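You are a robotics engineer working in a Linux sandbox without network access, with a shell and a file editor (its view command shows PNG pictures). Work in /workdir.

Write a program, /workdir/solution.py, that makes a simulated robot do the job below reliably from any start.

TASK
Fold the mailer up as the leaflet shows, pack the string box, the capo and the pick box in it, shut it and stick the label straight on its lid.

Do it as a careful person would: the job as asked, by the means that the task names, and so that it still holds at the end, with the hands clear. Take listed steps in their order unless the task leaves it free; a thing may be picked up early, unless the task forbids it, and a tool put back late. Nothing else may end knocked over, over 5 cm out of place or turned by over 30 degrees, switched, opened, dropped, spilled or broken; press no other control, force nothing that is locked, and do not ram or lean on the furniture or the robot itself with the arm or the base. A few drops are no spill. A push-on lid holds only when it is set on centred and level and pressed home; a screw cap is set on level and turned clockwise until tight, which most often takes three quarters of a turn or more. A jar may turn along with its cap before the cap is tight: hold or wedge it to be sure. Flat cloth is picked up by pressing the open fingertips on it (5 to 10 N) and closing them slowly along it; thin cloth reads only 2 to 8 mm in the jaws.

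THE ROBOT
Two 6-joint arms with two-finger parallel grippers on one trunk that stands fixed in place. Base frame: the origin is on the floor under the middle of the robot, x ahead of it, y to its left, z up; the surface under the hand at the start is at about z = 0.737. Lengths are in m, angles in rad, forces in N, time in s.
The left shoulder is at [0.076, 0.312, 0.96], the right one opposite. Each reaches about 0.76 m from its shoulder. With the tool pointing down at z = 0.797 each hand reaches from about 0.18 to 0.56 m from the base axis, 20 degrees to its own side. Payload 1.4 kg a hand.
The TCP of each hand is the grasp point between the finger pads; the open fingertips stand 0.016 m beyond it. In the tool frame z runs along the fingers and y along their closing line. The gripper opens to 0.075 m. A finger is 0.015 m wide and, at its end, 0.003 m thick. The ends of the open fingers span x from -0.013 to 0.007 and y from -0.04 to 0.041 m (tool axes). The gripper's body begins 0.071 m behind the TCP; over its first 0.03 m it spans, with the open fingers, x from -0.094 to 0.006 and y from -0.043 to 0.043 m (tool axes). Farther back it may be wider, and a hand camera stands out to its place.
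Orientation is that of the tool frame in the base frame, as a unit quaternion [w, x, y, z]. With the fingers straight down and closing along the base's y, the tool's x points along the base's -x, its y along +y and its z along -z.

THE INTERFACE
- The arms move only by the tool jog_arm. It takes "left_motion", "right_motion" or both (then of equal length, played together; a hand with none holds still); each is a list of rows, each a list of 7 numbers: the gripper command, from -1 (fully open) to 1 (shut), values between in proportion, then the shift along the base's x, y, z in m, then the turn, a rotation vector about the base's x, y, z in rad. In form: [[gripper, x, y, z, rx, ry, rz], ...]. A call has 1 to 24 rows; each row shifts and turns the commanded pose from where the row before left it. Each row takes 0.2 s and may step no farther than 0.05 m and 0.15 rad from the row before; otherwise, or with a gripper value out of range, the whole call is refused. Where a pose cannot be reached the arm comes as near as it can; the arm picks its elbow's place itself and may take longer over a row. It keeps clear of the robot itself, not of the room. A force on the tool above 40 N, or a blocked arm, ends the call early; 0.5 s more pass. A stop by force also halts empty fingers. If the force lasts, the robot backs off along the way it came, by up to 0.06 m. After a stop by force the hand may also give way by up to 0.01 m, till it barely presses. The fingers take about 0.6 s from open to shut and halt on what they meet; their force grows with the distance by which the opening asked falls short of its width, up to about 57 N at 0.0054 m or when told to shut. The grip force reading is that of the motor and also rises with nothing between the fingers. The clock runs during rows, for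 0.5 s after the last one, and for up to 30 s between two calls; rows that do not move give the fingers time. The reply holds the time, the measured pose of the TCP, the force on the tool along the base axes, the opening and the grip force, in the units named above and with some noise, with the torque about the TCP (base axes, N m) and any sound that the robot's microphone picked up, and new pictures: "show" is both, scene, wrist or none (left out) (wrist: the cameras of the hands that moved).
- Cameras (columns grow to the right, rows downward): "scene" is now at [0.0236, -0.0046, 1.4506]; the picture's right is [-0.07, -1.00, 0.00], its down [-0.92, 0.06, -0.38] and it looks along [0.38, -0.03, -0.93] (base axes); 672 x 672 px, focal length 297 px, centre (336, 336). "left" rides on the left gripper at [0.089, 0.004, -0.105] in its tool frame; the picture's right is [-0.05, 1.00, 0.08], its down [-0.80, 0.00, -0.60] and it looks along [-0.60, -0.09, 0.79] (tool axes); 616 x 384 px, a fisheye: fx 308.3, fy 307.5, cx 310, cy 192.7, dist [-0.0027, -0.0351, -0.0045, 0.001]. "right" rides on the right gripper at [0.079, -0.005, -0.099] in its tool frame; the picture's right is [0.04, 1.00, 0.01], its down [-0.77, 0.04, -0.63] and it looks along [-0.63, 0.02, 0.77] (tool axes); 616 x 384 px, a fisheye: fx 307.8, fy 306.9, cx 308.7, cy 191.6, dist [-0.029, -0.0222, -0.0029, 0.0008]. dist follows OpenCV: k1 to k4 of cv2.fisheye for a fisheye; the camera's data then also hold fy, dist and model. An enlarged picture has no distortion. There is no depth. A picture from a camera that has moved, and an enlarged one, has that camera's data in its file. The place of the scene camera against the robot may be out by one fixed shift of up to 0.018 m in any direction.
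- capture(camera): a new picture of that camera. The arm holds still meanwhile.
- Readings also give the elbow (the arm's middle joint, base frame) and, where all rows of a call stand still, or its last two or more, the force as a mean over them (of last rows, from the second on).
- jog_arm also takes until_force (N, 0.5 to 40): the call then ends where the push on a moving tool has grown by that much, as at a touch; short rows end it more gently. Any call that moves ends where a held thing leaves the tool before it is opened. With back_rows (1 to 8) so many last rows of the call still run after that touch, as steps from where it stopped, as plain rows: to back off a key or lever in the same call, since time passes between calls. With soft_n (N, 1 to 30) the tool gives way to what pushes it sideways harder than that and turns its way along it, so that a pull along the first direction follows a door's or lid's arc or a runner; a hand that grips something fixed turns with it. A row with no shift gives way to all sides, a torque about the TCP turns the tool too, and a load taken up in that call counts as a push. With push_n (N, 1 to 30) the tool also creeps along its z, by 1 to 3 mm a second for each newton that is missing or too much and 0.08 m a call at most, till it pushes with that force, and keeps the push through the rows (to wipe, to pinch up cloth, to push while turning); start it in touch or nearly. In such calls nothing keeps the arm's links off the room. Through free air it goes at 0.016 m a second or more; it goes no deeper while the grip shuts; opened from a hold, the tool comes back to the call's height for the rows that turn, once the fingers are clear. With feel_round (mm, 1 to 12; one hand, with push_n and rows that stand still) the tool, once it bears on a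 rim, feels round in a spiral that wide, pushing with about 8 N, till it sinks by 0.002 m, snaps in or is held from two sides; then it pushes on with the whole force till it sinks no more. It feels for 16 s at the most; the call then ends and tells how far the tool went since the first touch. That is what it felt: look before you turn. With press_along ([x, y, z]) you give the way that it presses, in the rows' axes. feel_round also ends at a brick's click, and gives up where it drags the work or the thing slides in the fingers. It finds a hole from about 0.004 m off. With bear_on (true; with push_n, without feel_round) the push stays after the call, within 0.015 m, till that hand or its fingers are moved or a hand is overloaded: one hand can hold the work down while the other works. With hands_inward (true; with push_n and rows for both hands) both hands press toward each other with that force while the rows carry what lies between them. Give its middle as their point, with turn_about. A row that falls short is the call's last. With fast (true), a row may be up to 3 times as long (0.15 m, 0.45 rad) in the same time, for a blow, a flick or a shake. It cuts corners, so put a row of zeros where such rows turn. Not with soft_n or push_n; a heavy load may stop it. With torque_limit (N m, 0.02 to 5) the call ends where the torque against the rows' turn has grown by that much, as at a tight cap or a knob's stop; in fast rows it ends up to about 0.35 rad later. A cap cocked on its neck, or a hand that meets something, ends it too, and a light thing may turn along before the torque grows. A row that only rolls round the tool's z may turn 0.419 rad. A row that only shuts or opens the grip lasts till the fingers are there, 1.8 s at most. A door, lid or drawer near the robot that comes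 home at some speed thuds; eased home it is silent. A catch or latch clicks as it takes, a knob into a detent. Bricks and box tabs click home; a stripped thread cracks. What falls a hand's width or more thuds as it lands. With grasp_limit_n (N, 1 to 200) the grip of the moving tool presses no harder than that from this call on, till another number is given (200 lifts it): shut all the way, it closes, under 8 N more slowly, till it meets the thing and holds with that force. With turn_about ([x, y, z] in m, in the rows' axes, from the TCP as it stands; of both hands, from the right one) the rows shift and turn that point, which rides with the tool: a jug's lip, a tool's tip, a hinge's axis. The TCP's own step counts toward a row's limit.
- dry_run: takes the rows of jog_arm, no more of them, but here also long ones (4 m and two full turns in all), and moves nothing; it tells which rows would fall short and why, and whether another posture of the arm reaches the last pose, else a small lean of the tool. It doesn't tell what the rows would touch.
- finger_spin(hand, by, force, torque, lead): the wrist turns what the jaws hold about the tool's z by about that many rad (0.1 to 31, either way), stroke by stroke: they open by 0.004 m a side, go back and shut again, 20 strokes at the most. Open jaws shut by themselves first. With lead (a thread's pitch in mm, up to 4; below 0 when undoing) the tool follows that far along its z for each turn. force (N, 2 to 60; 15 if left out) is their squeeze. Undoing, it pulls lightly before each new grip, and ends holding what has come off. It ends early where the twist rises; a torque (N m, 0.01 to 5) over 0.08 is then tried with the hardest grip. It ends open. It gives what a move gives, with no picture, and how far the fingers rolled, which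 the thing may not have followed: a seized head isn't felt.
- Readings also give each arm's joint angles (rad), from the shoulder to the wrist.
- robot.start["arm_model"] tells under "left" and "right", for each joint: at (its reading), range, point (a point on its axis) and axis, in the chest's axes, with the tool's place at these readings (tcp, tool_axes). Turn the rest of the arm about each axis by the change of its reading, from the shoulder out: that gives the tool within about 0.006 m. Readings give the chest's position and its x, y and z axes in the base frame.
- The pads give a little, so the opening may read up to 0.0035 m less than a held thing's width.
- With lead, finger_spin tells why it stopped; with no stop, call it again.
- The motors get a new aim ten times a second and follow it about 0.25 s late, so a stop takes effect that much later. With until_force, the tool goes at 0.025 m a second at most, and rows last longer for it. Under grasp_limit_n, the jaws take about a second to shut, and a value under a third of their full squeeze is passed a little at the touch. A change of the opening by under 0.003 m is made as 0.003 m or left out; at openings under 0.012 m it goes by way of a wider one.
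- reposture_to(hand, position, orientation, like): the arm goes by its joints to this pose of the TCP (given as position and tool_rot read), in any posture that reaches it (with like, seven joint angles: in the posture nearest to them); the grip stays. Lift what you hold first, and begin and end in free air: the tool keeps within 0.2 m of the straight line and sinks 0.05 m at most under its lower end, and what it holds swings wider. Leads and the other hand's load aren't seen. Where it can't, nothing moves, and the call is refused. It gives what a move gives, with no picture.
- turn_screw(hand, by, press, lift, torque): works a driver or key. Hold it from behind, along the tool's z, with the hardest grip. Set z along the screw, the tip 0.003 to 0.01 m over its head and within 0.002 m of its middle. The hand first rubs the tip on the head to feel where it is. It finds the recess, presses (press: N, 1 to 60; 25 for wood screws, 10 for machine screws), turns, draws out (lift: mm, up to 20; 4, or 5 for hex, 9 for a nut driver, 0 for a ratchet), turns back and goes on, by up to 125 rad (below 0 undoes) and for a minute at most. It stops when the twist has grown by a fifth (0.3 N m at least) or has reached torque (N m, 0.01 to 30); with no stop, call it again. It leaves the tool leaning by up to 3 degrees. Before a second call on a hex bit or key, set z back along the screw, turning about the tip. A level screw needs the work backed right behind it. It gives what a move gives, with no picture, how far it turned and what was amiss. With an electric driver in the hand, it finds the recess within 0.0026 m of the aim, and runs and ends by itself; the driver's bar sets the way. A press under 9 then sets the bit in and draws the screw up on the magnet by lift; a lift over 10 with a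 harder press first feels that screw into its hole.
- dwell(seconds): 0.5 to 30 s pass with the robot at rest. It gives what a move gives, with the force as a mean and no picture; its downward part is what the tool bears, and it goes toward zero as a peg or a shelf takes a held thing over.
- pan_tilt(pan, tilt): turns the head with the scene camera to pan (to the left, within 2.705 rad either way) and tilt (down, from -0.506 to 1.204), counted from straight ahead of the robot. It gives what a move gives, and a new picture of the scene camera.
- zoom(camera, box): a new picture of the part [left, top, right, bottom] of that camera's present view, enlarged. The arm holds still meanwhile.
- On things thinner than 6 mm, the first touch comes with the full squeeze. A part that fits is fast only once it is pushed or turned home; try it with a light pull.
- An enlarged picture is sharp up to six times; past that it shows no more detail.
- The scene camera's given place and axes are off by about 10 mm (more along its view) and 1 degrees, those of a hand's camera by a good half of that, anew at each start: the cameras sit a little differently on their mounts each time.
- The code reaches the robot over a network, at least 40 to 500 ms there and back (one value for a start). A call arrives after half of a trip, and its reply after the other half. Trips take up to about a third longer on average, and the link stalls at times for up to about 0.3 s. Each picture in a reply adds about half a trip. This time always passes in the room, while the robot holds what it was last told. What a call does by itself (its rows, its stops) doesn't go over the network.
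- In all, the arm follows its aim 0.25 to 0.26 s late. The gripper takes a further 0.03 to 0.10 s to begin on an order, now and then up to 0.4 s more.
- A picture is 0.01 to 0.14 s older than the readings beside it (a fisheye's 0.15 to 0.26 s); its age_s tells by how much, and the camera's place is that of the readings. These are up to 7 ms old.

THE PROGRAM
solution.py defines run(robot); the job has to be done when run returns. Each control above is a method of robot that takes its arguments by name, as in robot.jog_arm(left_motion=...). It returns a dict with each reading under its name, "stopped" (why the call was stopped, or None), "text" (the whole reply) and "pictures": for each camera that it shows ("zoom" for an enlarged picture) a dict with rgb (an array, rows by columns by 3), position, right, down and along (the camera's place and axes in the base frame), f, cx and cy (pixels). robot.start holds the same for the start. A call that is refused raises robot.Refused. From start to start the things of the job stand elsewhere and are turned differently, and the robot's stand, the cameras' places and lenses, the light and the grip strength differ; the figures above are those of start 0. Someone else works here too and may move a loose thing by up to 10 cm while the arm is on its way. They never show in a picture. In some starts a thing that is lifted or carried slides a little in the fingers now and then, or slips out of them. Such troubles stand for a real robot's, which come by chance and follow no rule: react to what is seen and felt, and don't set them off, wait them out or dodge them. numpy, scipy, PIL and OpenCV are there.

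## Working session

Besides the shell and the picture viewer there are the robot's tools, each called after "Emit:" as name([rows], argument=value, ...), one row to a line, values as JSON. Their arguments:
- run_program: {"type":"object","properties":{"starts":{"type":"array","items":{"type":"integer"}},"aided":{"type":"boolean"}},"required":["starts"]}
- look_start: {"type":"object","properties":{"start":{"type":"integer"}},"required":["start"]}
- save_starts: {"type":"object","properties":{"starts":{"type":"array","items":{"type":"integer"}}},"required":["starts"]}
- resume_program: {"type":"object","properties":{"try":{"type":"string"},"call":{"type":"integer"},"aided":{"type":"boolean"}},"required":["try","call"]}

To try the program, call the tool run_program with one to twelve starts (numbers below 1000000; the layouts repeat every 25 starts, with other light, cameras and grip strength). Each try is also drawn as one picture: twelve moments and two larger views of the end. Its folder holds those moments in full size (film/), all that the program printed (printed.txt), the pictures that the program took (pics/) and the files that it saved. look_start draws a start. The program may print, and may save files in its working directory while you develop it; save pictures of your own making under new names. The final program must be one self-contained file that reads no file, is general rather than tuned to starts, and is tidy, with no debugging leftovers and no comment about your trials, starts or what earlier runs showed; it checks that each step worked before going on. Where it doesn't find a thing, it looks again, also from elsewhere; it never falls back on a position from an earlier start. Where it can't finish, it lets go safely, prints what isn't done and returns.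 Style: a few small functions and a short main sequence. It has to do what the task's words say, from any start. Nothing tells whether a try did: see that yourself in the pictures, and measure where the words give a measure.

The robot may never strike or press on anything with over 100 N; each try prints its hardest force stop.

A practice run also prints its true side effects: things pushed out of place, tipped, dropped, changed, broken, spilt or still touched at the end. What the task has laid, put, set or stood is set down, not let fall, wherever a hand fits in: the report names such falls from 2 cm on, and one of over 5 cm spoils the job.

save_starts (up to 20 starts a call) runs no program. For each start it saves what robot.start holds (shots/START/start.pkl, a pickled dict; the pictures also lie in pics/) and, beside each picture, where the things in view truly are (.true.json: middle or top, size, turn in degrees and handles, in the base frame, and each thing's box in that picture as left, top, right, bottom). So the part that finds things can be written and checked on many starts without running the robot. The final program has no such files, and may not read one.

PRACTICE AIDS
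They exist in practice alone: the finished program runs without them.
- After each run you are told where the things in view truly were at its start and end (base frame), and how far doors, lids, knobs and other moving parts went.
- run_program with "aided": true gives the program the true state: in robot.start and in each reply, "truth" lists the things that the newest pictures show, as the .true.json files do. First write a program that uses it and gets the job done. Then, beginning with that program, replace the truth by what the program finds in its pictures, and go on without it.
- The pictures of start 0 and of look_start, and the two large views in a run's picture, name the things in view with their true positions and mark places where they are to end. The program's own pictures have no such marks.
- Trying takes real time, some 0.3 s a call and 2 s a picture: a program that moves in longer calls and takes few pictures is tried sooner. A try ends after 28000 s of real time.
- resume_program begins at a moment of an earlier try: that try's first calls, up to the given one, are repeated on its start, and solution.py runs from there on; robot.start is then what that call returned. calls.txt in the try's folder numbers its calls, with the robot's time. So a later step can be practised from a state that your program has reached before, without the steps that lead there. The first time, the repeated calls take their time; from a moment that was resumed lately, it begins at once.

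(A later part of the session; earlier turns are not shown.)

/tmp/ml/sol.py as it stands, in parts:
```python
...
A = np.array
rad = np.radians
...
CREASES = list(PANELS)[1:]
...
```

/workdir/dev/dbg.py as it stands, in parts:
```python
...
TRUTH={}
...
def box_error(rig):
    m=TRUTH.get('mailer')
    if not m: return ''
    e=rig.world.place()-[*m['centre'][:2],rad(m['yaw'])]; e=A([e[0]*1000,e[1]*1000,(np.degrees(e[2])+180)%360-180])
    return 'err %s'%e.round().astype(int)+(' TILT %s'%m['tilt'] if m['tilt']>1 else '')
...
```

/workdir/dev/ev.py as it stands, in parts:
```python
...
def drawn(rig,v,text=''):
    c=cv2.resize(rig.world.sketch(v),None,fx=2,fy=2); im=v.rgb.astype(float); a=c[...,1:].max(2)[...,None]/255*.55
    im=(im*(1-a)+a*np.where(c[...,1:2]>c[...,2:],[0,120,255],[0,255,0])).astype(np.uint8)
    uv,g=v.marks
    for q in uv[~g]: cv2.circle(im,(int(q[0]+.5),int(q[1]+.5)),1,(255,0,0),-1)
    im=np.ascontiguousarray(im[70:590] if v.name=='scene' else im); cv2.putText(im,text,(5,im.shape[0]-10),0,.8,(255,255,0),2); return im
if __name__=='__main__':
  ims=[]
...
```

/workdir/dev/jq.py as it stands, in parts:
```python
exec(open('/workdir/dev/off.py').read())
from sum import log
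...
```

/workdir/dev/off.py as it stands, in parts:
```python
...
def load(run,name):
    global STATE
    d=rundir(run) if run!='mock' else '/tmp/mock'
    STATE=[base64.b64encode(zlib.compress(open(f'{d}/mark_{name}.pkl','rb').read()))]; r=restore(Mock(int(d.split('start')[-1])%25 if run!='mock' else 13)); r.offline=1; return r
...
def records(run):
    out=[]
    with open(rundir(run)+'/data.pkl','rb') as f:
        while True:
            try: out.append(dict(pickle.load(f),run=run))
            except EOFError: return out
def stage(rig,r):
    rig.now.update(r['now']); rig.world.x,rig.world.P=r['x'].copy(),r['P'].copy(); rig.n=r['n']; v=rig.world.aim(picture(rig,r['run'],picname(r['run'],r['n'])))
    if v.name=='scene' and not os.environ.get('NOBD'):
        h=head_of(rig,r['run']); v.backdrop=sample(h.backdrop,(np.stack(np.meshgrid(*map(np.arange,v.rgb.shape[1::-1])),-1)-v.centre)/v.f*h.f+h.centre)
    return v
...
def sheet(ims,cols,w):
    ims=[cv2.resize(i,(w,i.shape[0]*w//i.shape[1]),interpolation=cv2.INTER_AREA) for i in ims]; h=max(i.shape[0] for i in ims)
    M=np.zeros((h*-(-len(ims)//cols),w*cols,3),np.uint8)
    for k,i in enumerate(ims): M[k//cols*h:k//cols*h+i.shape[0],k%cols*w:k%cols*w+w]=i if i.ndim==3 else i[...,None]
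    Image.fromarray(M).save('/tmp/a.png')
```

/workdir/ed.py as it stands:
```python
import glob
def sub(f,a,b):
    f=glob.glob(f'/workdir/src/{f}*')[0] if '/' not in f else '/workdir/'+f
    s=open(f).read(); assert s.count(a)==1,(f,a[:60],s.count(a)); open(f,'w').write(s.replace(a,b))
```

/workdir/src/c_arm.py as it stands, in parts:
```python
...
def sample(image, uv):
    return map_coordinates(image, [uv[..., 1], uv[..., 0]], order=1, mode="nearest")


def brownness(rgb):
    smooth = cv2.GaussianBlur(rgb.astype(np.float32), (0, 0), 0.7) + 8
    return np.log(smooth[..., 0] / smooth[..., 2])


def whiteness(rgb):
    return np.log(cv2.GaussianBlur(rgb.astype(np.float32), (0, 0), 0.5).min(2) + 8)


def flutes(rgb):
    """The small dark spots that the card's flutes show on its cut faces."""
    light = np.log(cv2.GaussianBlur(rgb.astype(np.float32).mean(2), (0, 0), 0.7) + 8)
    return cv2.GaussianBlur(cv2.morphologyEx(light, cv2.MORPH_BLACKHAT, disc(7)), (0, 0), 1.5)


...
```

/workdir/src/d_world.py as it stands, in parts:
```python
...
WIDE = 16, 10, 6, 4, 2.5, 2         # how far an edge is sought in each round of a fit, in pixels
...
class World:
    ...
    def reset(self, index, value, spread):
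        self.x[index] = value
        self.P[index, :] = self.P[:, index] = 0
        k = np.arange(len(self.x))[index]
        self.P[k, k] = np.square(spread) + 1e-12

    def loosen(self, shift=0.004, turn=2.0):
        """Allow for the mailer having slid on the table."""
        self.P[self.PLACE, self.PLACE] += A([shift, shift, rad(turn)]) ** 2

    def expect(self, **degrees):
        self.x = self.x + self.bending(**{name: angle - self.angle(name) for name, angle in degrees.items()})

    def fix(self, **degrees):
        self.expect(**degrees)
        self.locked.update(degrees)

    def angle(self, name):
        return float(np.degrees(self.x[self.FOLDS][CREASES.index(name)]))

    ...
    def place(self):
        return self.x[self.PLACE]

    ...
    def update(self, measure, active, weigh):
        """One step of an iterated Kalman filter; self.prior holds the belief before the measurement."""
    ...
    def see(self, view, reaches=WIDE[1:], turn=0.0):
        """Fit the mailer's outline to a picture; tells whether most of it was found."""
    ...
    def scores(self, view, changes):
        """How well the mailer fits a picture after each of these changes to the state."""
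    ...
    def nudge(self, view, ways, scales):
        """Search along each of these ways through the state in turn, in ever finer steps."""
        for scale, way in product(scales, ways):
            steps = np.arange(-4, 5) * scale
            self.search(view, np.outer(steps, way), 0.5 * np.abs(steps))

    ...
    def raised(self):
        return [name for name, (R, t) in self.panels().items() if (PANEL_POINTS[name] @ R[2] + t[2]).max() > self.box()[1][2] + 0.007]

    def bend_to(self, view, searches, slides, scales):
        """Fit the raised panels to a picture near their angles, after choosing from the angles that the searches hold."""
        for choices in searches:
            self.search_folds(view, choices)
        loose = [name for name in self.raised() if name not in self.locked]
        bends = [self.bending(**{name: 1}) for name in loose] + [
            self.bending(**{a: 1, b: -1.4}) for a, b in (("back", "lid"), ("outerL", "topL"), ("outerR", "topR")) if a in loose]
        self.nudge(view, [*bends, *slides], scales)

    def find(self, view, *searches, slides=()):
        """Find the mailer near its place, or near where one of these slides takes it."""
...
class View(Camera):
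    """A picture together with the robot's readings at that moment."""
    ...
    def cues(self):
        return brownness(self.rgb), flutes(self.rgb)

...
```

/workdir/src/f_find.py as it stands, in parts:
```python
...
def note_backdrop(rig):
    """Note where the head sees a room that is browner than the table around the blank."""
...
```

View /tmp/a.png

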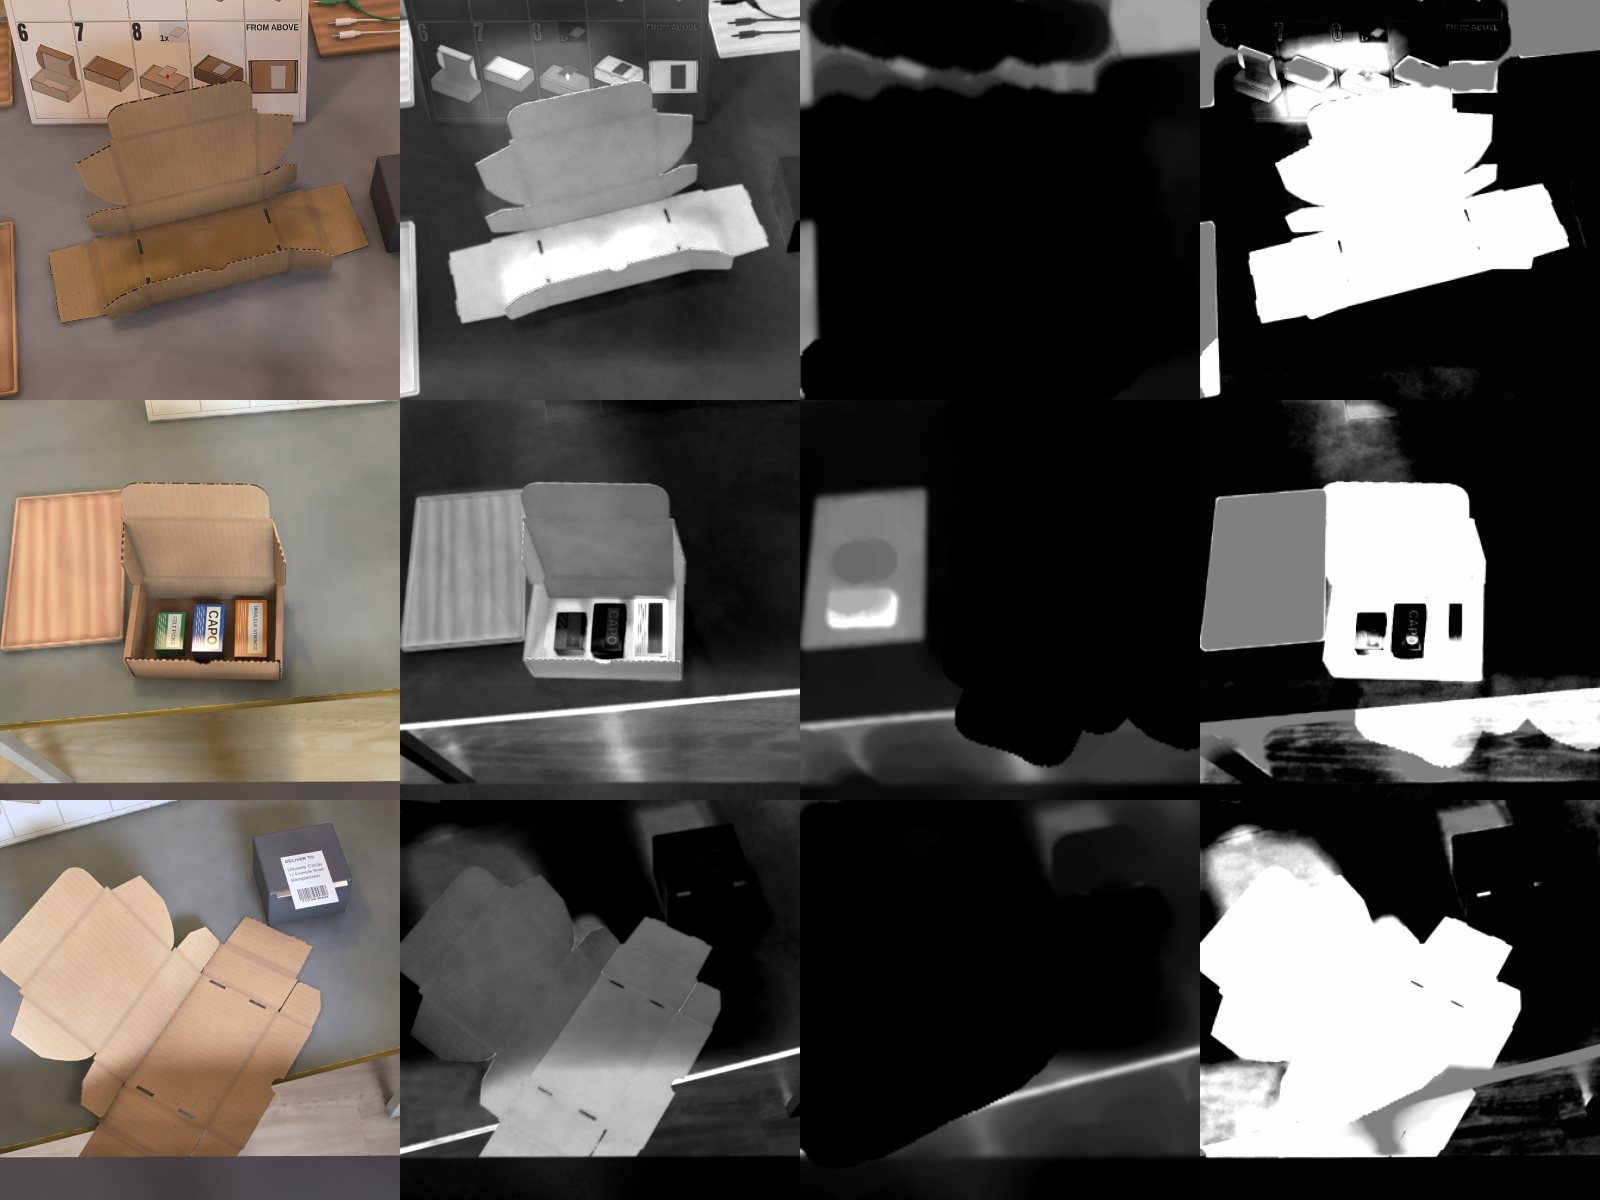

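```bash
cd /workdir && cat > /tmp/p.py <<'EOF'
from ed import sub
sub('f_','''                note_backdrop(rig)
''','''                rig.world.fix(tuck=0, wingL=0, wingR=0)
                note_backdrop(rig)
''')
sub('k_','''    """Bend a wing or the tuck flap until it stays at the least angle."""
    world = rig.world
''','''    """Bend a wing or the tuck flap until it stays at the least angle."""
    world = rig.world
    world.locked.pop(name, None)
''')
sub('d_','# the angles of the creases that cannot move any more','# the angles of the creases that are known to stay as they are')
EOF
PYTHONPATH=. python3 /tmp/p.py; cat > dev/var.py <<'EOF'
"""var.py VARIANT part: run find on all recorded looks"""
exec(open('/workdir/dev/off.py').read())
print=builtins.print
exec(open('/workdir/dev/variants.py').read())
name,part=sys.argv[1],int(sys.argv[2]); eval(name)
RUNS=os.environ.get('RUNS','').split() or [f'118_start{s}' for s in (0,1,2,3,5,7,12,13,16,20,22)]
out=[]; i=0
for run in RUNS:
    rig=load(run,0); w=rig.world
    for r in records(run):
        if r['searches'] is None: continue
        i+=1
        if i%2!=part: continue
        v=stage(rig,r); w.locked=dict(r['locked'])
        if 'lid' not in r['stage'] and 'label' not in r['stage']: w.locked.update(tuck=0,wingL=0,wingR=0)
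        ok=w.find(v,*r['searches']); m=r['box']; e=w.place()-[*m['centre'][:2],rad(m['yaw'])]; e=A([e[0]*1000,e[1]*1000,(np.degrees(e[2])+180)%360-180])
        out.append((run,r['n'],v.share,e,{k:(a,w.angle(k)) for k,a in r['angles'].items() if k not in w.locked},[k for c in r['searches'] for k in c]))
pickle.dump(out,open(f'/tmp/var_{name}_{part}.pkl','wb'))
EOF
cat > dev/varshow.py <<'EOF'
import sys,pickle,numpy as np
for name in sys.argv[1:]:
    o=sorted(sum((pickle.load(open(f'/tmp/var_{name}_{p}.pkl','rb')) for p in(0,1)),[]),key=lambda r:r[:2]); bad=[]
    for run,n,sh,e,a,s in o:
        t=[f"{'*'*(k in s)}{k}={x:.0f}~{y:.0f}" for k,(x,y) in a.items() if abs(x-y)>(12 if k[:3] in('top','inn','win','bea','fea') else 6)]
        if sh<.55 or np.abs(e[:2]).max()>4 or abs(e[2])>1.6 or t: bad.append(f"{run[:3]}/{run[9:]}:{n} {sh:.2f} {e.round().astype(int) if np.abs(e).max()>3 else ''}{' '.join(t[:3])}")
    print(name,len(o),'bad',len(bad),'mean share %.3f'%np.mean([r[2] for r in o]),'p5 %.2f'%np.percentile([r[2] for r in o],5),'mean err %.2f'%np.mean([min(abs(x-y),15) for r in o for x,y in r[4].values()])); print(' | '.join(bad))
EOF
cat > dev/variants.py <<'EOF'
def V(gain=6,hp=0,sig=10,thr=.14,top=.5):
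    def clues(self):
        brown, light = self.cues[0] - self.backdrop, np.log(cv2.GaussianBlur(self.rgb.astype(np.float32), (0, 0), 0.8) + 20)
        glare = np.exp(2 * np.clip(light[..., 0] - np.percentile(light[..., 0], 35) - 0.2, 0, 0.4))
        card = (brown - np.percentile(brown, 40)) * glare + self.backdrop / 2 - thr
        card = np.clip(card * gain, -top, top) * np.interp(self.backdrop, (0.2, 0.28), (1, 0))
        if hp: card = card + np.clip((self.cues[0]-cv2.GaussianBlur(self.cues[0],(0,0),sig))*10,-1,1)*hp
        fine = cv2.GaussianBlur(np.abs(light - cv2.GaussianBlur(light, (0, 0), 2)).sum(2), (0, 0), 1.8) + 1e-3
        fine = np.log(fine / np.median(fine))
        clues = np.stack([card, np.clip(fine - 0.5, -0.5, 0.7), np.clip(fine - 1.4, -1, 1.6)], -1).astype(np.float32)
        return cv2.resize(clues, None, fx=0.5, fy=0.5, interpolation=cv2.INTER_AREA)
    View.clues=cached_property(clues); View.clues.__set_name__(View,'clues')
EOF
cat > var <<'EOF'
#!/bin/sh
export OMP_NUM_THREADS=1 OPENBLAS_NUM_THREADS=1
for v in "$@"; do python3 dev/var.py "$v" 0 & python3 dev/var.py "$v" 1; wait; python3 dev/varshow.py "$v"; done
EOF
chmod +x var; time ./var "V()" "V(2.5,.35,10,.14,.25)"
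```

```text
V() 306 bad 23 mean share 0.780 p5 0.65 mean err 1.13
118/1:213 0.74 *fearL=9~22 | 118/1:235 0.72 *fearL=9~26 | 118/1:519 0.77 bearR=88~113 *topR=70~19 fearR=88~114 | 118/1:548 0.76 innerR=97~111 | 118/16:370 0.71 *topL=70~37 | 118/16:390 0.74 *topL=70~42 | 118/16:410 0.77 *topL=70~42 | 118/16:429 0.75 *topL=70~43 | 118/16:449 0.75 *topL=70~46 | 118/16:469 0.74 *topL=71~48 | 118/20:503 0.79 innerR=39~96 *topR=76~21 | 118/20:748 0.90 wingR=89~57 | 118/22:164 0.02 [-16 -39  11] | 118/22:189 0.52 [-2  4  0] | 118/22:209 0.51  | 118/22:227 0.10 [ 9  8 -5]back=46~29 | 118/22:240 0.09 [ 8  8 -4]back=46~36 lid=-1~-7 | 118/3:325 0.24 [-16 141   0]front=93~66 fearR=-37~-21 | 118/3:718 0.67 *tuck=85~94 | 118/5:120 0.07 [-8  8 -8] | 118/7:394 0.07 [36 -7 11]fearR=89~115 *bearR=-13~6 lid=0~24 | 118/7:413 0.76 bearR=-13~-1 | 118/7:591 0.83 innerR=39~96 *topR=76~19
V(2.5,.35,10,.14,.25) 306 bad 23 mean share 0.782 p5 0.65 mean err 1.11
118/1:213 0.72 *fearL=9~25 | 118/1:235 0.72 *fearL=9~26 | 118/1:519 0.77 bearR=88~113 *topR=70~19 fearR=88~114 | 118/16:370 0.72 *topL=70~38 | 118/16:390 0.74 *topL=70~42 | 118/16:410 0.76 *topL=70~42 | 118/16:429 0.75 *topL=70~43 | 118/16:449 0.76 *topL=70~46 | 118/16:469 0.73 *topL=71~48 | 118/20:228 0.81 *fearL=-38~-4 | 118/20:503 0.84 innerR=39~94 *topR=76~23 | 118/20:748 0.84 wingR=89~76 | 118/22:147 0.52  | 118/22:164 0.01 [-12 -39   0]lid=-0~-28 | 118/22:209 0.53  | 118/22:227 0.13 [ 5  6 -3]back=46~40 lid=-1~-12 | 118/22:240 0.11 [ 6  8 -4]back=46~39 lid=-1~-11 | 118/3:265 0.38 [28 14  0] | 118/3:325 0.25 [-17 141   0]front=93~66 fearR=-37~-22 | 118/3:718 0.67 *tuck=85~94 | 118/5:120 0.13 [10 24 -7] | 118/7:394 0.09 [36 -6 12]fearR=89~116 *bearR=-13~10 lid=0~16 | 118/7:591 0.85 innerR=39~94 *topR=76~22
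real	6m21.185s
user	12m27.052s
sys	0m2.852s
```

```bash
cd /workdir && cat > /tmp/t.py <<'EOF'
exec(open('/workdir/dev/ev.py').read().split("if __name__")[0])
exec(open('/workdir/dev/variants.py').read()); V(2.5,.35,10,.14,.25)
ims=[]
for s,n in ((22,147),(22,209),(22,240)):
    run=f'118_start{s}'; rig=load(run,0); w=rig.world; r=[r for r in records(run) if r['n']==n][0]; v=stage(rig,r); m=r['box']; TRUTH['mailer']=m
    w.locked.update(tuck=0,wingL=0,wingR=0); print('start',box_error(rig)); P=w.P.copy()
    w.find(v,*r['searches']); print('found',box_error(rig),v.share,w.scores(v,[0]))
    w.x[w.PLACE]=[*m['centre'][:2],rad(m['yaw'])]; w.expect(**r['angles']); w.P=P; w.reset(w.FOLDS, w.x[w.FOLDS], rad(1.5) * np.isin(CREASES, w.raised())); w.loosen(); w.see(v,WIDE[2:]); print('true',box_error(rig),v.share,w.scores(v,[0]))
    ims+=[drawn(rig,v)]+[np.clip(128+v.clues[35:295,:,k]*(200,80,80)[k],0,255).astype(np.uint8) for k in (0,2)]
sheet(ims,3,560)
EOF
python3 /tmp/t.py
```

```text
start err [12 32  0]
found err [0 1 0] 0.517799352750809 [15322.]
true err [0 1 0] 0.6310679611650486 [15304.5]
start err [ 13 -60 -17]
found err [-1  2  0] 0.5276752767527675 [14085.9]
true err [0 0 0] 0.4835164835164835 [13673.]
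start err [ 24 -42 -22]
found err [ 6  8 -4] 0.109375 [10371.9]
true err [0 0 0] 0.449685534591195 [12471.]
```

View /tmp/a.png

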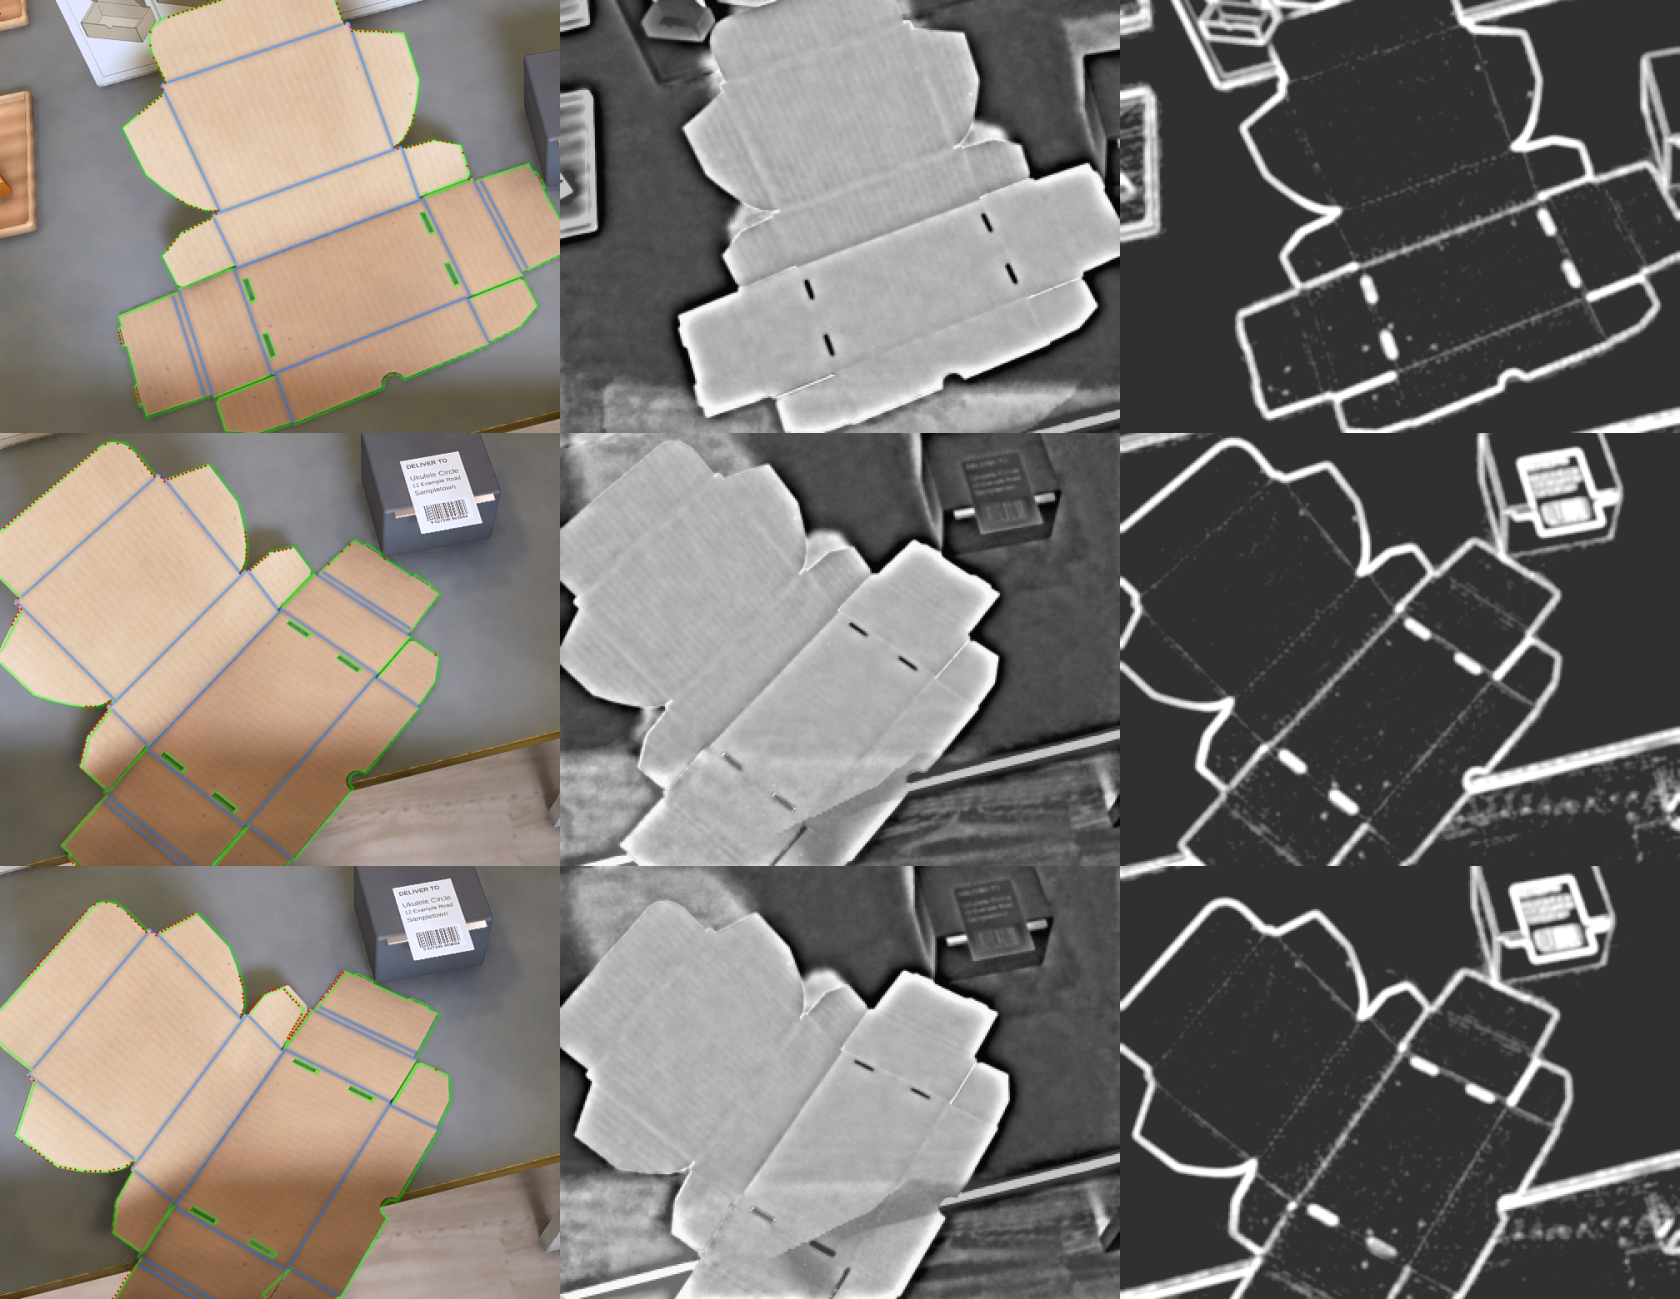

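```bash
cd /workdir && cat > /tmp/p.py <<'EOF'
from ed import sub
sub('d_','''        return brownness(self.rgb), flutes(self.rgb)
''','''        return brownness(self.rgb), whiteness(self.rgb), flutes(self.rgb)
''')
sub('d_','''dark flutes for a cut face, else a step from brown."""
        brown, dark = self.cues
        return np.where(cut, 2 * sample(dark, uv), sample(brown, uv - n) - sample(brown, uv + n))
''','''dark flutes for a cut face, else a step from brown or into shadow."""
        browner, lighter = (sample(cue, uv - n) - sample(cue, uv + n) for cue in self.cues[:2])
        return np.where(cut, 2 * sample(self.cues[2], uv), np.maximum(browner, 0.3 * lighter))
''')
sub('d_','''            self.nudge(view, self.SLIDES, (8, 4, 2, 1))
''','''            self.nudge(view, self.SLIDES, (8, 6, 4, 3, 2, 1.5, 1))
''')
sub('d_','''        return self.see(view, WIDE[3:])
''','''        return self.see(view, WIDE[3:]) or self.see(view, WIDE)
''')
EOF
PYTHONPATH=. python3 /tmp/p.py; time ./var "V()" "V(4,.2,10,.14,.35)"
```

```text
V() 306 bad 16 mean share 0.809 p5 0.70 mean err 1.04
118/1:213 0.74 *fearL=9~22 | 118/1:235 0.77 *fearL=9~24 | 118/1:519 0.78 bearR=88~113 *topR=70~20 fearR=88~114 | 118/16:370 0.71 *topL=70~36 fearL=90~103 | 118/16:390 0.75 *topL=70~42 | 118/16:410 0.79 *topL=70~42 | 118/16:429 0.77 *topL=70~45 | 118/16:449 0.77 *topL=70~46 | 118/16:469 0.76 *topL=71~48 | 118/20:503 0.80 innerR=39~96 *topR=76~21 | 118/20:748 0.87 wingR=89~76 | 118/22:164 0.49 [-5 -1  2]lid=-0~-17 | 118/3:325 0.22 [-12  99  -1]fearR=-37~-4 | 118/3:718 0.71 *tuck=85~92 | 118/7:394 0.43 [10 -4  2]*bearR=-13~22 lid=0~-11 | 118/7:591 0.82 innerR=39~96 *topR=76~18
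V(4,.2,10,.14,.35) 306 bad 17 mean share 0.813 p5 0.71 mean err 1.00
118/1:213 0.74 *fearL=9~23 | 118/1:235 0.73 *fearL=9~24 | 118/1:519 0.78 bearR=88~113 *topR=70~20 fearR=88~114 | 118/16:370 0.73 *topL=70~38 | 118/16:390 0.73 *topL=70~41 | 118/16:410 0.78 *topL=70~42 | 118/16:429 0.77 *topL=70~45 | 118/16:449 0.77 *topL=70~46 | 118/16:469 0.76 *topL=71~48 | 118/20:228 0.82 *fearL=-38~-4 | 118/20:503 0.80 innerR=39~96 *topR=76~21 | 118/20:748 0.86 wingR=89~76 | 118/22:164 0.52 [-5 -7  5] | 118/3:325 0.22 [-12  99  -1]fearR=-37~-5 | 118/3:718 0.71 *tuck=85~92 | 118/7:394 0.38 [10 -4  2]fearR=89~101 *bearR=-13~10 lid=0~-12 | 118/7:591 0.82 innerR=39~96 *topR=76~18
real	7m5.983s
user	14m0.779s
sys	0m1.988s
```

```bash
cd /workdir && cat src/j_pack.py src/i_sides.py
```

```text
# ---------------------------------------------------------------- packing

SLOT = {"string box": 52, "pick box": -54, "capo": -2}      # where each thing goes, along u (mm)


def pick_options(thing):
    """Ways to take a thing by its sides."""
    middle, axes, half = thing
    for quarter, lean, side in product(range(4), (-30, -15, 0, 15, 25, 35), (0, -7, 7, -14, 14)):
        width, base = 2 * half[1 - quarter % 2], axes @ rot(UP * quarter * np.pi / 2)
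        grip = Pose(middle + UP * (0.007 - half[2]), rot(base[:, 0] * rad(side)) @ base @ rot([0, -rad(lean), 0]) @ DOWN)
        ready = grip.moved(gap=min(width + 0.026, OPEN))
        if width < 0.063:
            yield (lean / 25) ** 2 + (side / 5) ** 2 + 3 * (quarter % 2), Way(
                near=[ready.moved(UP * h) for h in (0.075, 0.022)], take=[ready, grip], lift=[grip.moved(UP * h) for h in (0.025, 0.085)])


def place_options(rig, thing, grip, u):
    """Ways to set a thing that is held in this grip down in the mailer, its length from front to back."""
    across, level = np.arctan2(*(rig.way(0, 1) @ thing.axes)[1::-1]), unit(grip.R[:, 1] * LEVEL)
    width = 2 * thing.half @ np.abs(level @ thing.axes)
    for v, turn in product((4, -4, -12), (across, across + np.pi)):
        place = Pose(rig.at(u, v, CARD + 7 + abs(u) / 25), rot(rig.way(0, -1) * u / 440) @ rot(UP * turn) @ rot(np.cross(grip.R[:, 1], level)) @ grip.R)
        if v - thing.half[0] * 1000 > -48:
            yield (4 - v) / 10, Way(near=[place.moved(UP * h) for h in (0.08, 0.026)], lower=[place],
                                    leave=[place.moved(UP * h, gap=width + 0.007) for h in (0, 0.07)])


def plan_packing(rig, name):
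    """The hand, and its ways to take a thing and to set it down."""
    thing, card, plans = rig.obstacles.pop(name), rig.world.card(), []
    picks = list(pick_options(thing))
    for hand in HANDS:
        for (_, pick), cost in zip(picks, rig.rate(hand, picks, card)[0]):
            places = list(place_options(rig, thing, pick.take[1], SLOT[name]))
            R, t = motion(rig.world.place(), FOR_SIDES - [0, 0.08 * SIDE[hand], 0])
            elsewhere = rig.rate(hand, [(dislike + 15, way.carried(R, t)) for dislike, way in places], card @ R.T + t)[0].min()
            plans.append((cost + min(rig.rate(hand, places, card)[0].min(), elsewhere, 200), hand, pick))
    rig.obstacles[name] = thing
    cost, hand, pick = min(plans, key=lambda plan: plan[0])
    if cost == np.inf:
        raise Trouble("no hand reaches it")
    return hand, pick, make_room(rig, lambda: {hand: (list(place_options(rig, thing, pick.take[1], SLOT[name])), rig.world.card())}, FOR_SIDES)[hand]


def put_in(rig, name):
    world, thing, (hand, pick, place) = rig.world, rig.obstacles[name], plan_packing(rig, name)

    def check_grip():
        if rig.gap(hand) < 0.015:
            raise Trouble("it is not in the fingers")
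    rig.travel({hand: pick[0]})
    seen = find_item(name, rig.view(hand), thing.middle * LEVEL + rig.at(0, 0) * UP, 0.08)
    make_sure(rig, is_near(seen, thing), thing.middle)
    pick = pick.carried(np.eye(3), ((seen or thing).middle - thing.middle) * LEVEL)
    rig.move({hand: pick.near})
    rig.settle(hand)
    rig.move({hand: pick.take[:1]}, step=0.012)
    rig.move({hand: pick.take[1:]}, wait=6, grasp_limit_n=10)
    rig.move({hand: pick.lift}, step=0.02)
    check_grip()
    try:
        rig.travel({hand: place[0]}, thing.half[0])
        check_mailer(rig)
    except Trouble:
        rig.travel({hand: pick[-1]}, thing.half[0])
        rig.move({hand: pick[::-1]}, step=0.012)
        raise
    rig.move({hand: place.near}, step=0.02)
    rig.settle(hand)
    check_grip()
    rig.move({hand: place.lower}, step=0.01)
    rig.move({hand: place.leave}, step=0.015)
    rig.obstacles[name] = thing._replace(middle=place.lower[0].p)


def shows_in_slot(rig, name):
    """Whether a thing's colour stands out at its place in the mailer."""
    view = rig.close_view(rig.at(0, 0), 0.15)
    slot = A([rig.at(SLOT[name] + u, v, 22) for u, v in product(range(-30, 31, 2), range(-25, 56, 2))])
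    low, high = np.percentile(sample(tint(name, view), view.project(slot)), (15, 88))
    return high > max(0.1, low + 0.25)


def pack(rig, name):
    def is_in(_):
        look(rig)
        if shows_in_slot(rig, name):
            return True
        rig.obstacles[name] = locate(rig, name, rig.obstacles[name].middle)
        return False
    is_in(0)
    persist(rig, f"packing the {name}", lambda _: put_in(rig, name), is_in, 5)
    del rig.obstacles[name]
# ---------------------------------------------------------------- ears and side walls

def ear_options(rig, hand, wall, peak):
    """Ways to push an ear of a standing wall round with the shut fingertips, low down so that the wall is not bent back."""
    name, leans = wall[0] + "ear" + END[hand], side_leans(rig, hand, range(8, 65, 8), range(-60, 121, 20))
    ear, upward, card = crease(rig, name, 72 * FORE[wall]), crease(rig, wall, 0).along(rig.world.angle(wall)), rig.world.card([name], **{wall: 92})
    stages = []
    for k, angle in enumerate(np.linspace(rig.world.angle(name) - 16, peak, 14)):
        overhang = (ear.along(angle + 90) @ leans @ FINGER_EDGES[FINGER_EDGES[:, 2] > -0.045].T).max(1)
        dislikes = 2 * (1 + leans[:, 2, 2]) + short(-overhang, -0.006, 0.003 if angle > 140 else 0.007)
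        stages.append([(dislike, [pose.back(0.06), pose.back(0.03)] * (k == 0) + [pose])
                       for dislike, R in zip(dislikes, leans) for pose in [sweeping(ear, 43, angle, R, 35, upward)]])
    for chain in best_chains(leans, [rig.rate(hand, stage, card)[0] for stage in stages]):
        dislikes, pushes = zip(*[stage[k] for stage, k in zip(stages, chain)])
        push = sum(pushes, [])
        yield sum(dislikes) / 4, Way(push=push, leave=[pose.moved(UP * 0.005) for pose in push[-2:-5:-1]] + [push[-4].back(0.06)])


def hold_for_side(rig, hand, force):
    """The plan by which the other hand holds the mailer while this one works at its side."""
    other = OTHER[hand]
    if rig.world.angle("outer" + END[other]) > 80:
        return wall_grip_options(rig, other, 22), rig.world.card(side_parts(other))
    return pin_options(rig, [(abs(u - 40) / 30, SIDE[other] * u, -4) for u in (25, 40, 58)], force), rig.world.card(lid=rig.world.angle("lid") + 8)


def fold_ear(rig, hand, wall):
    world, ear = rig.world, wall[0] + "ear" + END[hand]

    def step(tries):
        way = set_to(rig, FOR_SIDES, hand, lambda: ((ear_options(rig, hand, wall, 170 + 4 * tries), world.card([ear])), hold_for_side(rig, hand, 16)))
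        rig.move({hand: way.push}, step=0.015, wait=10 + 10 * tries)
        rig.move({hand: way.leave}, step=0.02)
        world.expect(**{ear: 90})

    def is_in(tries):
        look(rig, {ear: range(-30, 121, 3)})
        return world.angle(ear) > 82 - 3 * tries
    persist(rig, f"folding the {hand} {wall} ear in", step, is_in)


def side_lift_options(rig, hand):
    """Ways to prise a side flap up, bend its inner wall over, take that by the faces and lift the outer wall with it."""
    s, outer = SIDE[hand], crease(rig, "outer" + END[hand], -8)
    lying = rig.world.angle("top" + END[hand]) < 20
    for slant, lean, camera in product((-8, 0, 8), (0, 12, 24, 32), (s, -s)):
        def held(angle, direction, radius=25, gap=0.0, force=0.0):
            return Pose(outer.next(55, angle).at(radius, direction), outer.tool(direction, s * lean, camera), gap, force * outer.along(angle + 90))

        def behind(direction, radius=59.6, overlap=16, angle=0, gap=0.0, force=0.0):
            return outer.next(55, angle).pushing(radius, direction, outer.tool(72, s * lean, camera), gap, overlap, force)
        up = prise_way(outer, 114.6, 20, slant, camera, 8)[:6] + [
            prise_way(outer.next(55, 7), 59.6, a, np.interp(a, (20, 80), (slant, s * lean)), camera, grip)[-1]
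            for a, grip in ((10, 7), (30, 5.5), (48, 4.5), (65, 4), (80, 3.5), (93, 2.5))]
        yield (slant / 5) ** 2 + lean / 20, Way(
            prise=up * lying, under=[behind(75, 82, 0, gap=0.05), behind(55, 82, 0), behind(30, 82, 0), behind(8, 69, 0)],
            bend=[behind(a, angle=lift, force=1.8) for a, lift in ((45, 7), (75, 7), (100, 6), (120, 4), (140, 1), (155, 0), (168, 0))],
            over=[behind(a) for a in (150, 120, 90, 60)] + [held(0, 80, 80), held(0, 88, 75, 0.06), held(0, 88, gap=0.06)], pinch=[held(0, 88)],
            lift=[held(20, 94, force=4.5), held(42, 98, force=4.5), held(62, 102, force=4)],
            leave=[held(34, 100), held(30, 100, gap=0.04), held(30, 92, 75, OPEN)])


def lift_side(rig, hand):
    world, flap = rig.world, side_parts(hand)[:3]
    way = set_to(rig, FOR_SIDES, hand, lambda: ((side_lift_options(rig, hand), world.card(flap)), hold_for_side(rig, hand, 18)))
    if way.prise:
        prise(rig, hand, way.prise)
    rig.push(hand, way.under, step=0.02)
    rig.push(hand, way.bend, step=0.012, wait=18)
    rig.push(hand, way.over, step=0.02)
    pinch(rig, hand, way.pinch)
    rig.push(hand, way.lift, step=0.01, wait=16)
    rig.push(hand, way.leave, step=0.012)
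    world.expect(**dict(zip(flap, (28, 66, 0))))


def side_roll_options(rig, hand):
    """Ways to stand a side wall up with one finger, tip its inner wall over with the other and squeeze it home."""
    s, start = SIDE[hand], rig.world.angle("outer" + END[hand])
    for place, lean, camera in product((-6, -16), (12, 20, 28), (s, -s)):
        outer = crease(rig, "outer" + END[hand], place)

        def fork(angle, tool, gap=OPEN, overlap=12, force=3.5, length=56):
            return outer.pushing(length, angle, outer.tool(tool, s * lean, camera), max(gap, 0.0094), overlap, force).moved(gap=gap)
        yield (lean / 25) ** 2 - (place + 6) / 20, Way(
            near=[fork(start, 85, OPEN, -30, 0, 75), fork(start - 6, 65, OPEN, -15, 0, 66), fork(start - 10, 55, OPEN, 8, 0)],
            stand=[fork(35, 52), fork(55, 46), fork(72, 40), fork(85, 36)],
            roll=[fork(*pose, 2.5) for pose in ((84, 36, 0.04, 12), (84, 55, 0.04, 13), (84, 72, 0.04, 16), (85, 84, 0.044, 22),
                                                (86, 90, 0.044, 32), (87, 90, 0.04, 42))],
            home=[fork(88, 90, 0, 42, 1), fork(90, 93, 0, 50, 0)],
            leave=[fork(90, 90, gap, overlap, 0).moved(outer.flat * out) for gap, overlap, out in (
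                (0.03, 48, 0.008), (0.04, 20, 0.015), (0.07, -20, 0.035), (0.07, -70, 0.035))])


def roll_in(rig, hand, way):
    """Tip the inner wall over into the mailer. If it comes to lie on the ears, let these spring back and do it again."""
    for _ in range(4):
        rig.move({hand: way}, step=0.008, wait=2)
        if rig.miss(hand)[2] > -0.028:
            return
        rig.move({hand: way[::-1]}, step=0.012)
    raise Trouble("the inner wall does not go in over the ears")


def press_home(rig, hand, squeeze, deep):
    """Work the inner wall in over the ears, then stroke it down till its tabs click into the floor."""
    for _ in range(8):
        rig.move({hand: [squeeze]}, step=0.008, wait=4, grasp_limit_n=200)
        gap = rig.gap(hand)
        if gap < 0.012:
            rig.move({hand: [squeeze, deep.moved(force=-18 * UP)]}, step=0.012, wait=4, grasp_limit_n=22)
            rig.move({hand: [deep]}, step=0.015)
            if rig.heard("click"):
                return
        rig.move({hand: [squeeze.moved(gap=min(gap + 0.016, OPEN))]}, step=0.008, wait=1, grasp_limit_n=200)


def roll_side(rig, hand):
    world, flap = rig.world, side_parts(hand)
    way = set_to(rig, FOR_SIDES, hand, lambda: ((side_roll_options(rig, hand), world.card(flap)), hold_for_side(rig, hand, 18)))
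    rig.heard("click")
    rig.move({hand: way.near}, step=0.02)
    rig.track(hand, way.stand)
    rig.trim[hand] *= 0
    roll_in(rig, hand, way.roll)
    press_home(rig, hand, *way.home)
    rig.push(hand, way.leave[:1], wait=3, grasp_limit_n=200)
    rig.move({hand: way.leave}, step=0.02)
    world.expect(**dict(zip(flap, (90, 84, 96))))


def fold_side(rig, hand):
    world = rig.world
    outer, top, inner = side_parts(hand)[:3]

    def step(_):
        (roll_side if world.angle(outer) > 15 and world.angle(top) + world.angle(inner) > 45 else lift_side)(rig, hand)

    def stands(_):
        look(rig, {outer: range(0, 96, 4), top: range(-int(world.angle(inner)), 181 - int(world.angle(inner)), 6)})
        return world.angle(outer) > 80 and world.angle(top) + world.angle(inner) > 165
    persist(rig, f"folding the {hand} side wall", step, stands, 7)
    world.fix(front=89, back=89, **{outer: 90, top: 84, inner: 96, "fear" + END[hand]: 90, "bear" + END[hand]: 90})
```

```bash
cd /workdir && python3 - <<'EOF'
import pickle,numpy as np
o=sum((pickle.load(open(f'/tmp/var_V()_{p}.pkl','rb')) for p in(0,1)),[])
print([(r[0][9:],r[1],round(r[2],2)) for r in sorted(o,key=lambda r:r[2])[:16]])
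EOF
cat > /tmp/t.py <<'EOF'
exec(open('/workdir/dev/off.py').read())
print=builtins.print
old=View.edge_strength
def es(self,uv,n,cut): return np.where(cut, 2 * sample(self.cues[2], uv), sample(self.cues[0], uv - n) - sample(self.cues[0], uv + n))
for s in (0,1,2,3,5,7,12,13,16,20,22):
    run=f'118_start{s}'; rig=load(run,0); w=rig.world; out=[]
    for r in records(run):
        if r['searches'] is not None or r['name']=='scene': continue
        res=[]
        for f in (es,old):
            View.edge_strength=f; v=stage(rig,r); w.see(v); res.append((v.share,w.place().copy()))
        out.append('%d/%d'%(res[0][0]*100,res[1][0]*100)+('(%.1f)'%d if (d:=np.linalg.norm((res[0][1]-res[1][1])[:2])*1000)>.7 else ''))
    print(s,*out)
EOF
python3 /tmp/t.py
```

```text
[('3', 325, np.float64(0.22)), ('7', 394, np.float64(0.43)), ('22', 164, np.float64(0.49)), ('2', 398, np.float64(0.63)), ('13', 611, np.float64(0.64)), ('2', 335, np.float64(0.64)), ('1', 353, np.float64(0.66)), ('20', 722, np.float64(0.67)), ('0', 196, np.float64(0.67)), ('0', 482, np.float64(0.69)), ('12', 164, np.float64(0.69)), ('2', 320, np.float64(0.69)), ('5', 652, np.float64(0.7)), ('1', 338, np.float64(0.7)), ('0', 594, np.float64(0.7)), ('13', 560, np.float64(0.7))]
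0 88/88 58/59 79/78 80/80 51/53 67/68 67/76 83/83 25/45 72/71 79/78 79/80 78/79 61/61 54/54 52/53
1 94/94 65/67 80/80 48/52 70/74 29/44 75/77 68/72 64/81 57/57 65/60 71/74 69/77 73/75 70/70
2 94/96 61/79(1.6) 91/91 84/85 17/17 35/35 0/7 1/13 2/9 1/9 1/9 1/12
3 93/93 67/67 86/86 71/75 60/64 74/75 80/84 82/78 64/64 64/65 71/71 65/68 73/72 65/65 83/84 78/78 56/56 64/64 26/32
5 92/92 52/53 95/95 74/78 51/71(1.8) 71/71 45/49 79/79 41/48 64/64 65/65 56/59 54/54 69/68 55/54(3.2) 59/58 56/56
7 92/92 84/87 68/74 94/94 88/87 64/65 82/83 74/77 57/58(1.2) 44/55(0.8) 73/75 78/78 76/76 74/73 70/70
12 94/94 65/69 85/82 69/72 12/12 74/79 68/75 82/81 50/72(1.9) 73/72 79/81 70/69 74/75
13 95/95 53/56(0.8) 93/93 65/67 27/27 71/70 63/68 79/82 76/73 74/74 71/71 76/76 56/53(1.0) 73/73 67/67 47/47 73/75 41/43
16 97/97 52/55(3.0) 93/93 78/80(0.8) 56/56 81/84 72/80 91/91 53/66(1.5) 73/71(0.7) 76/75 69/71 73/71 66/66 69/70 68/67
20 92/92 53/58 89/93 92/92 65/72(1.3) 71/72 58/61 84/85 41/50 70/68 75/78 71/71 51/55(1.7) 66/66 71/71 65/74 61/60 69/68 41/41
22 85/87 39/45
```

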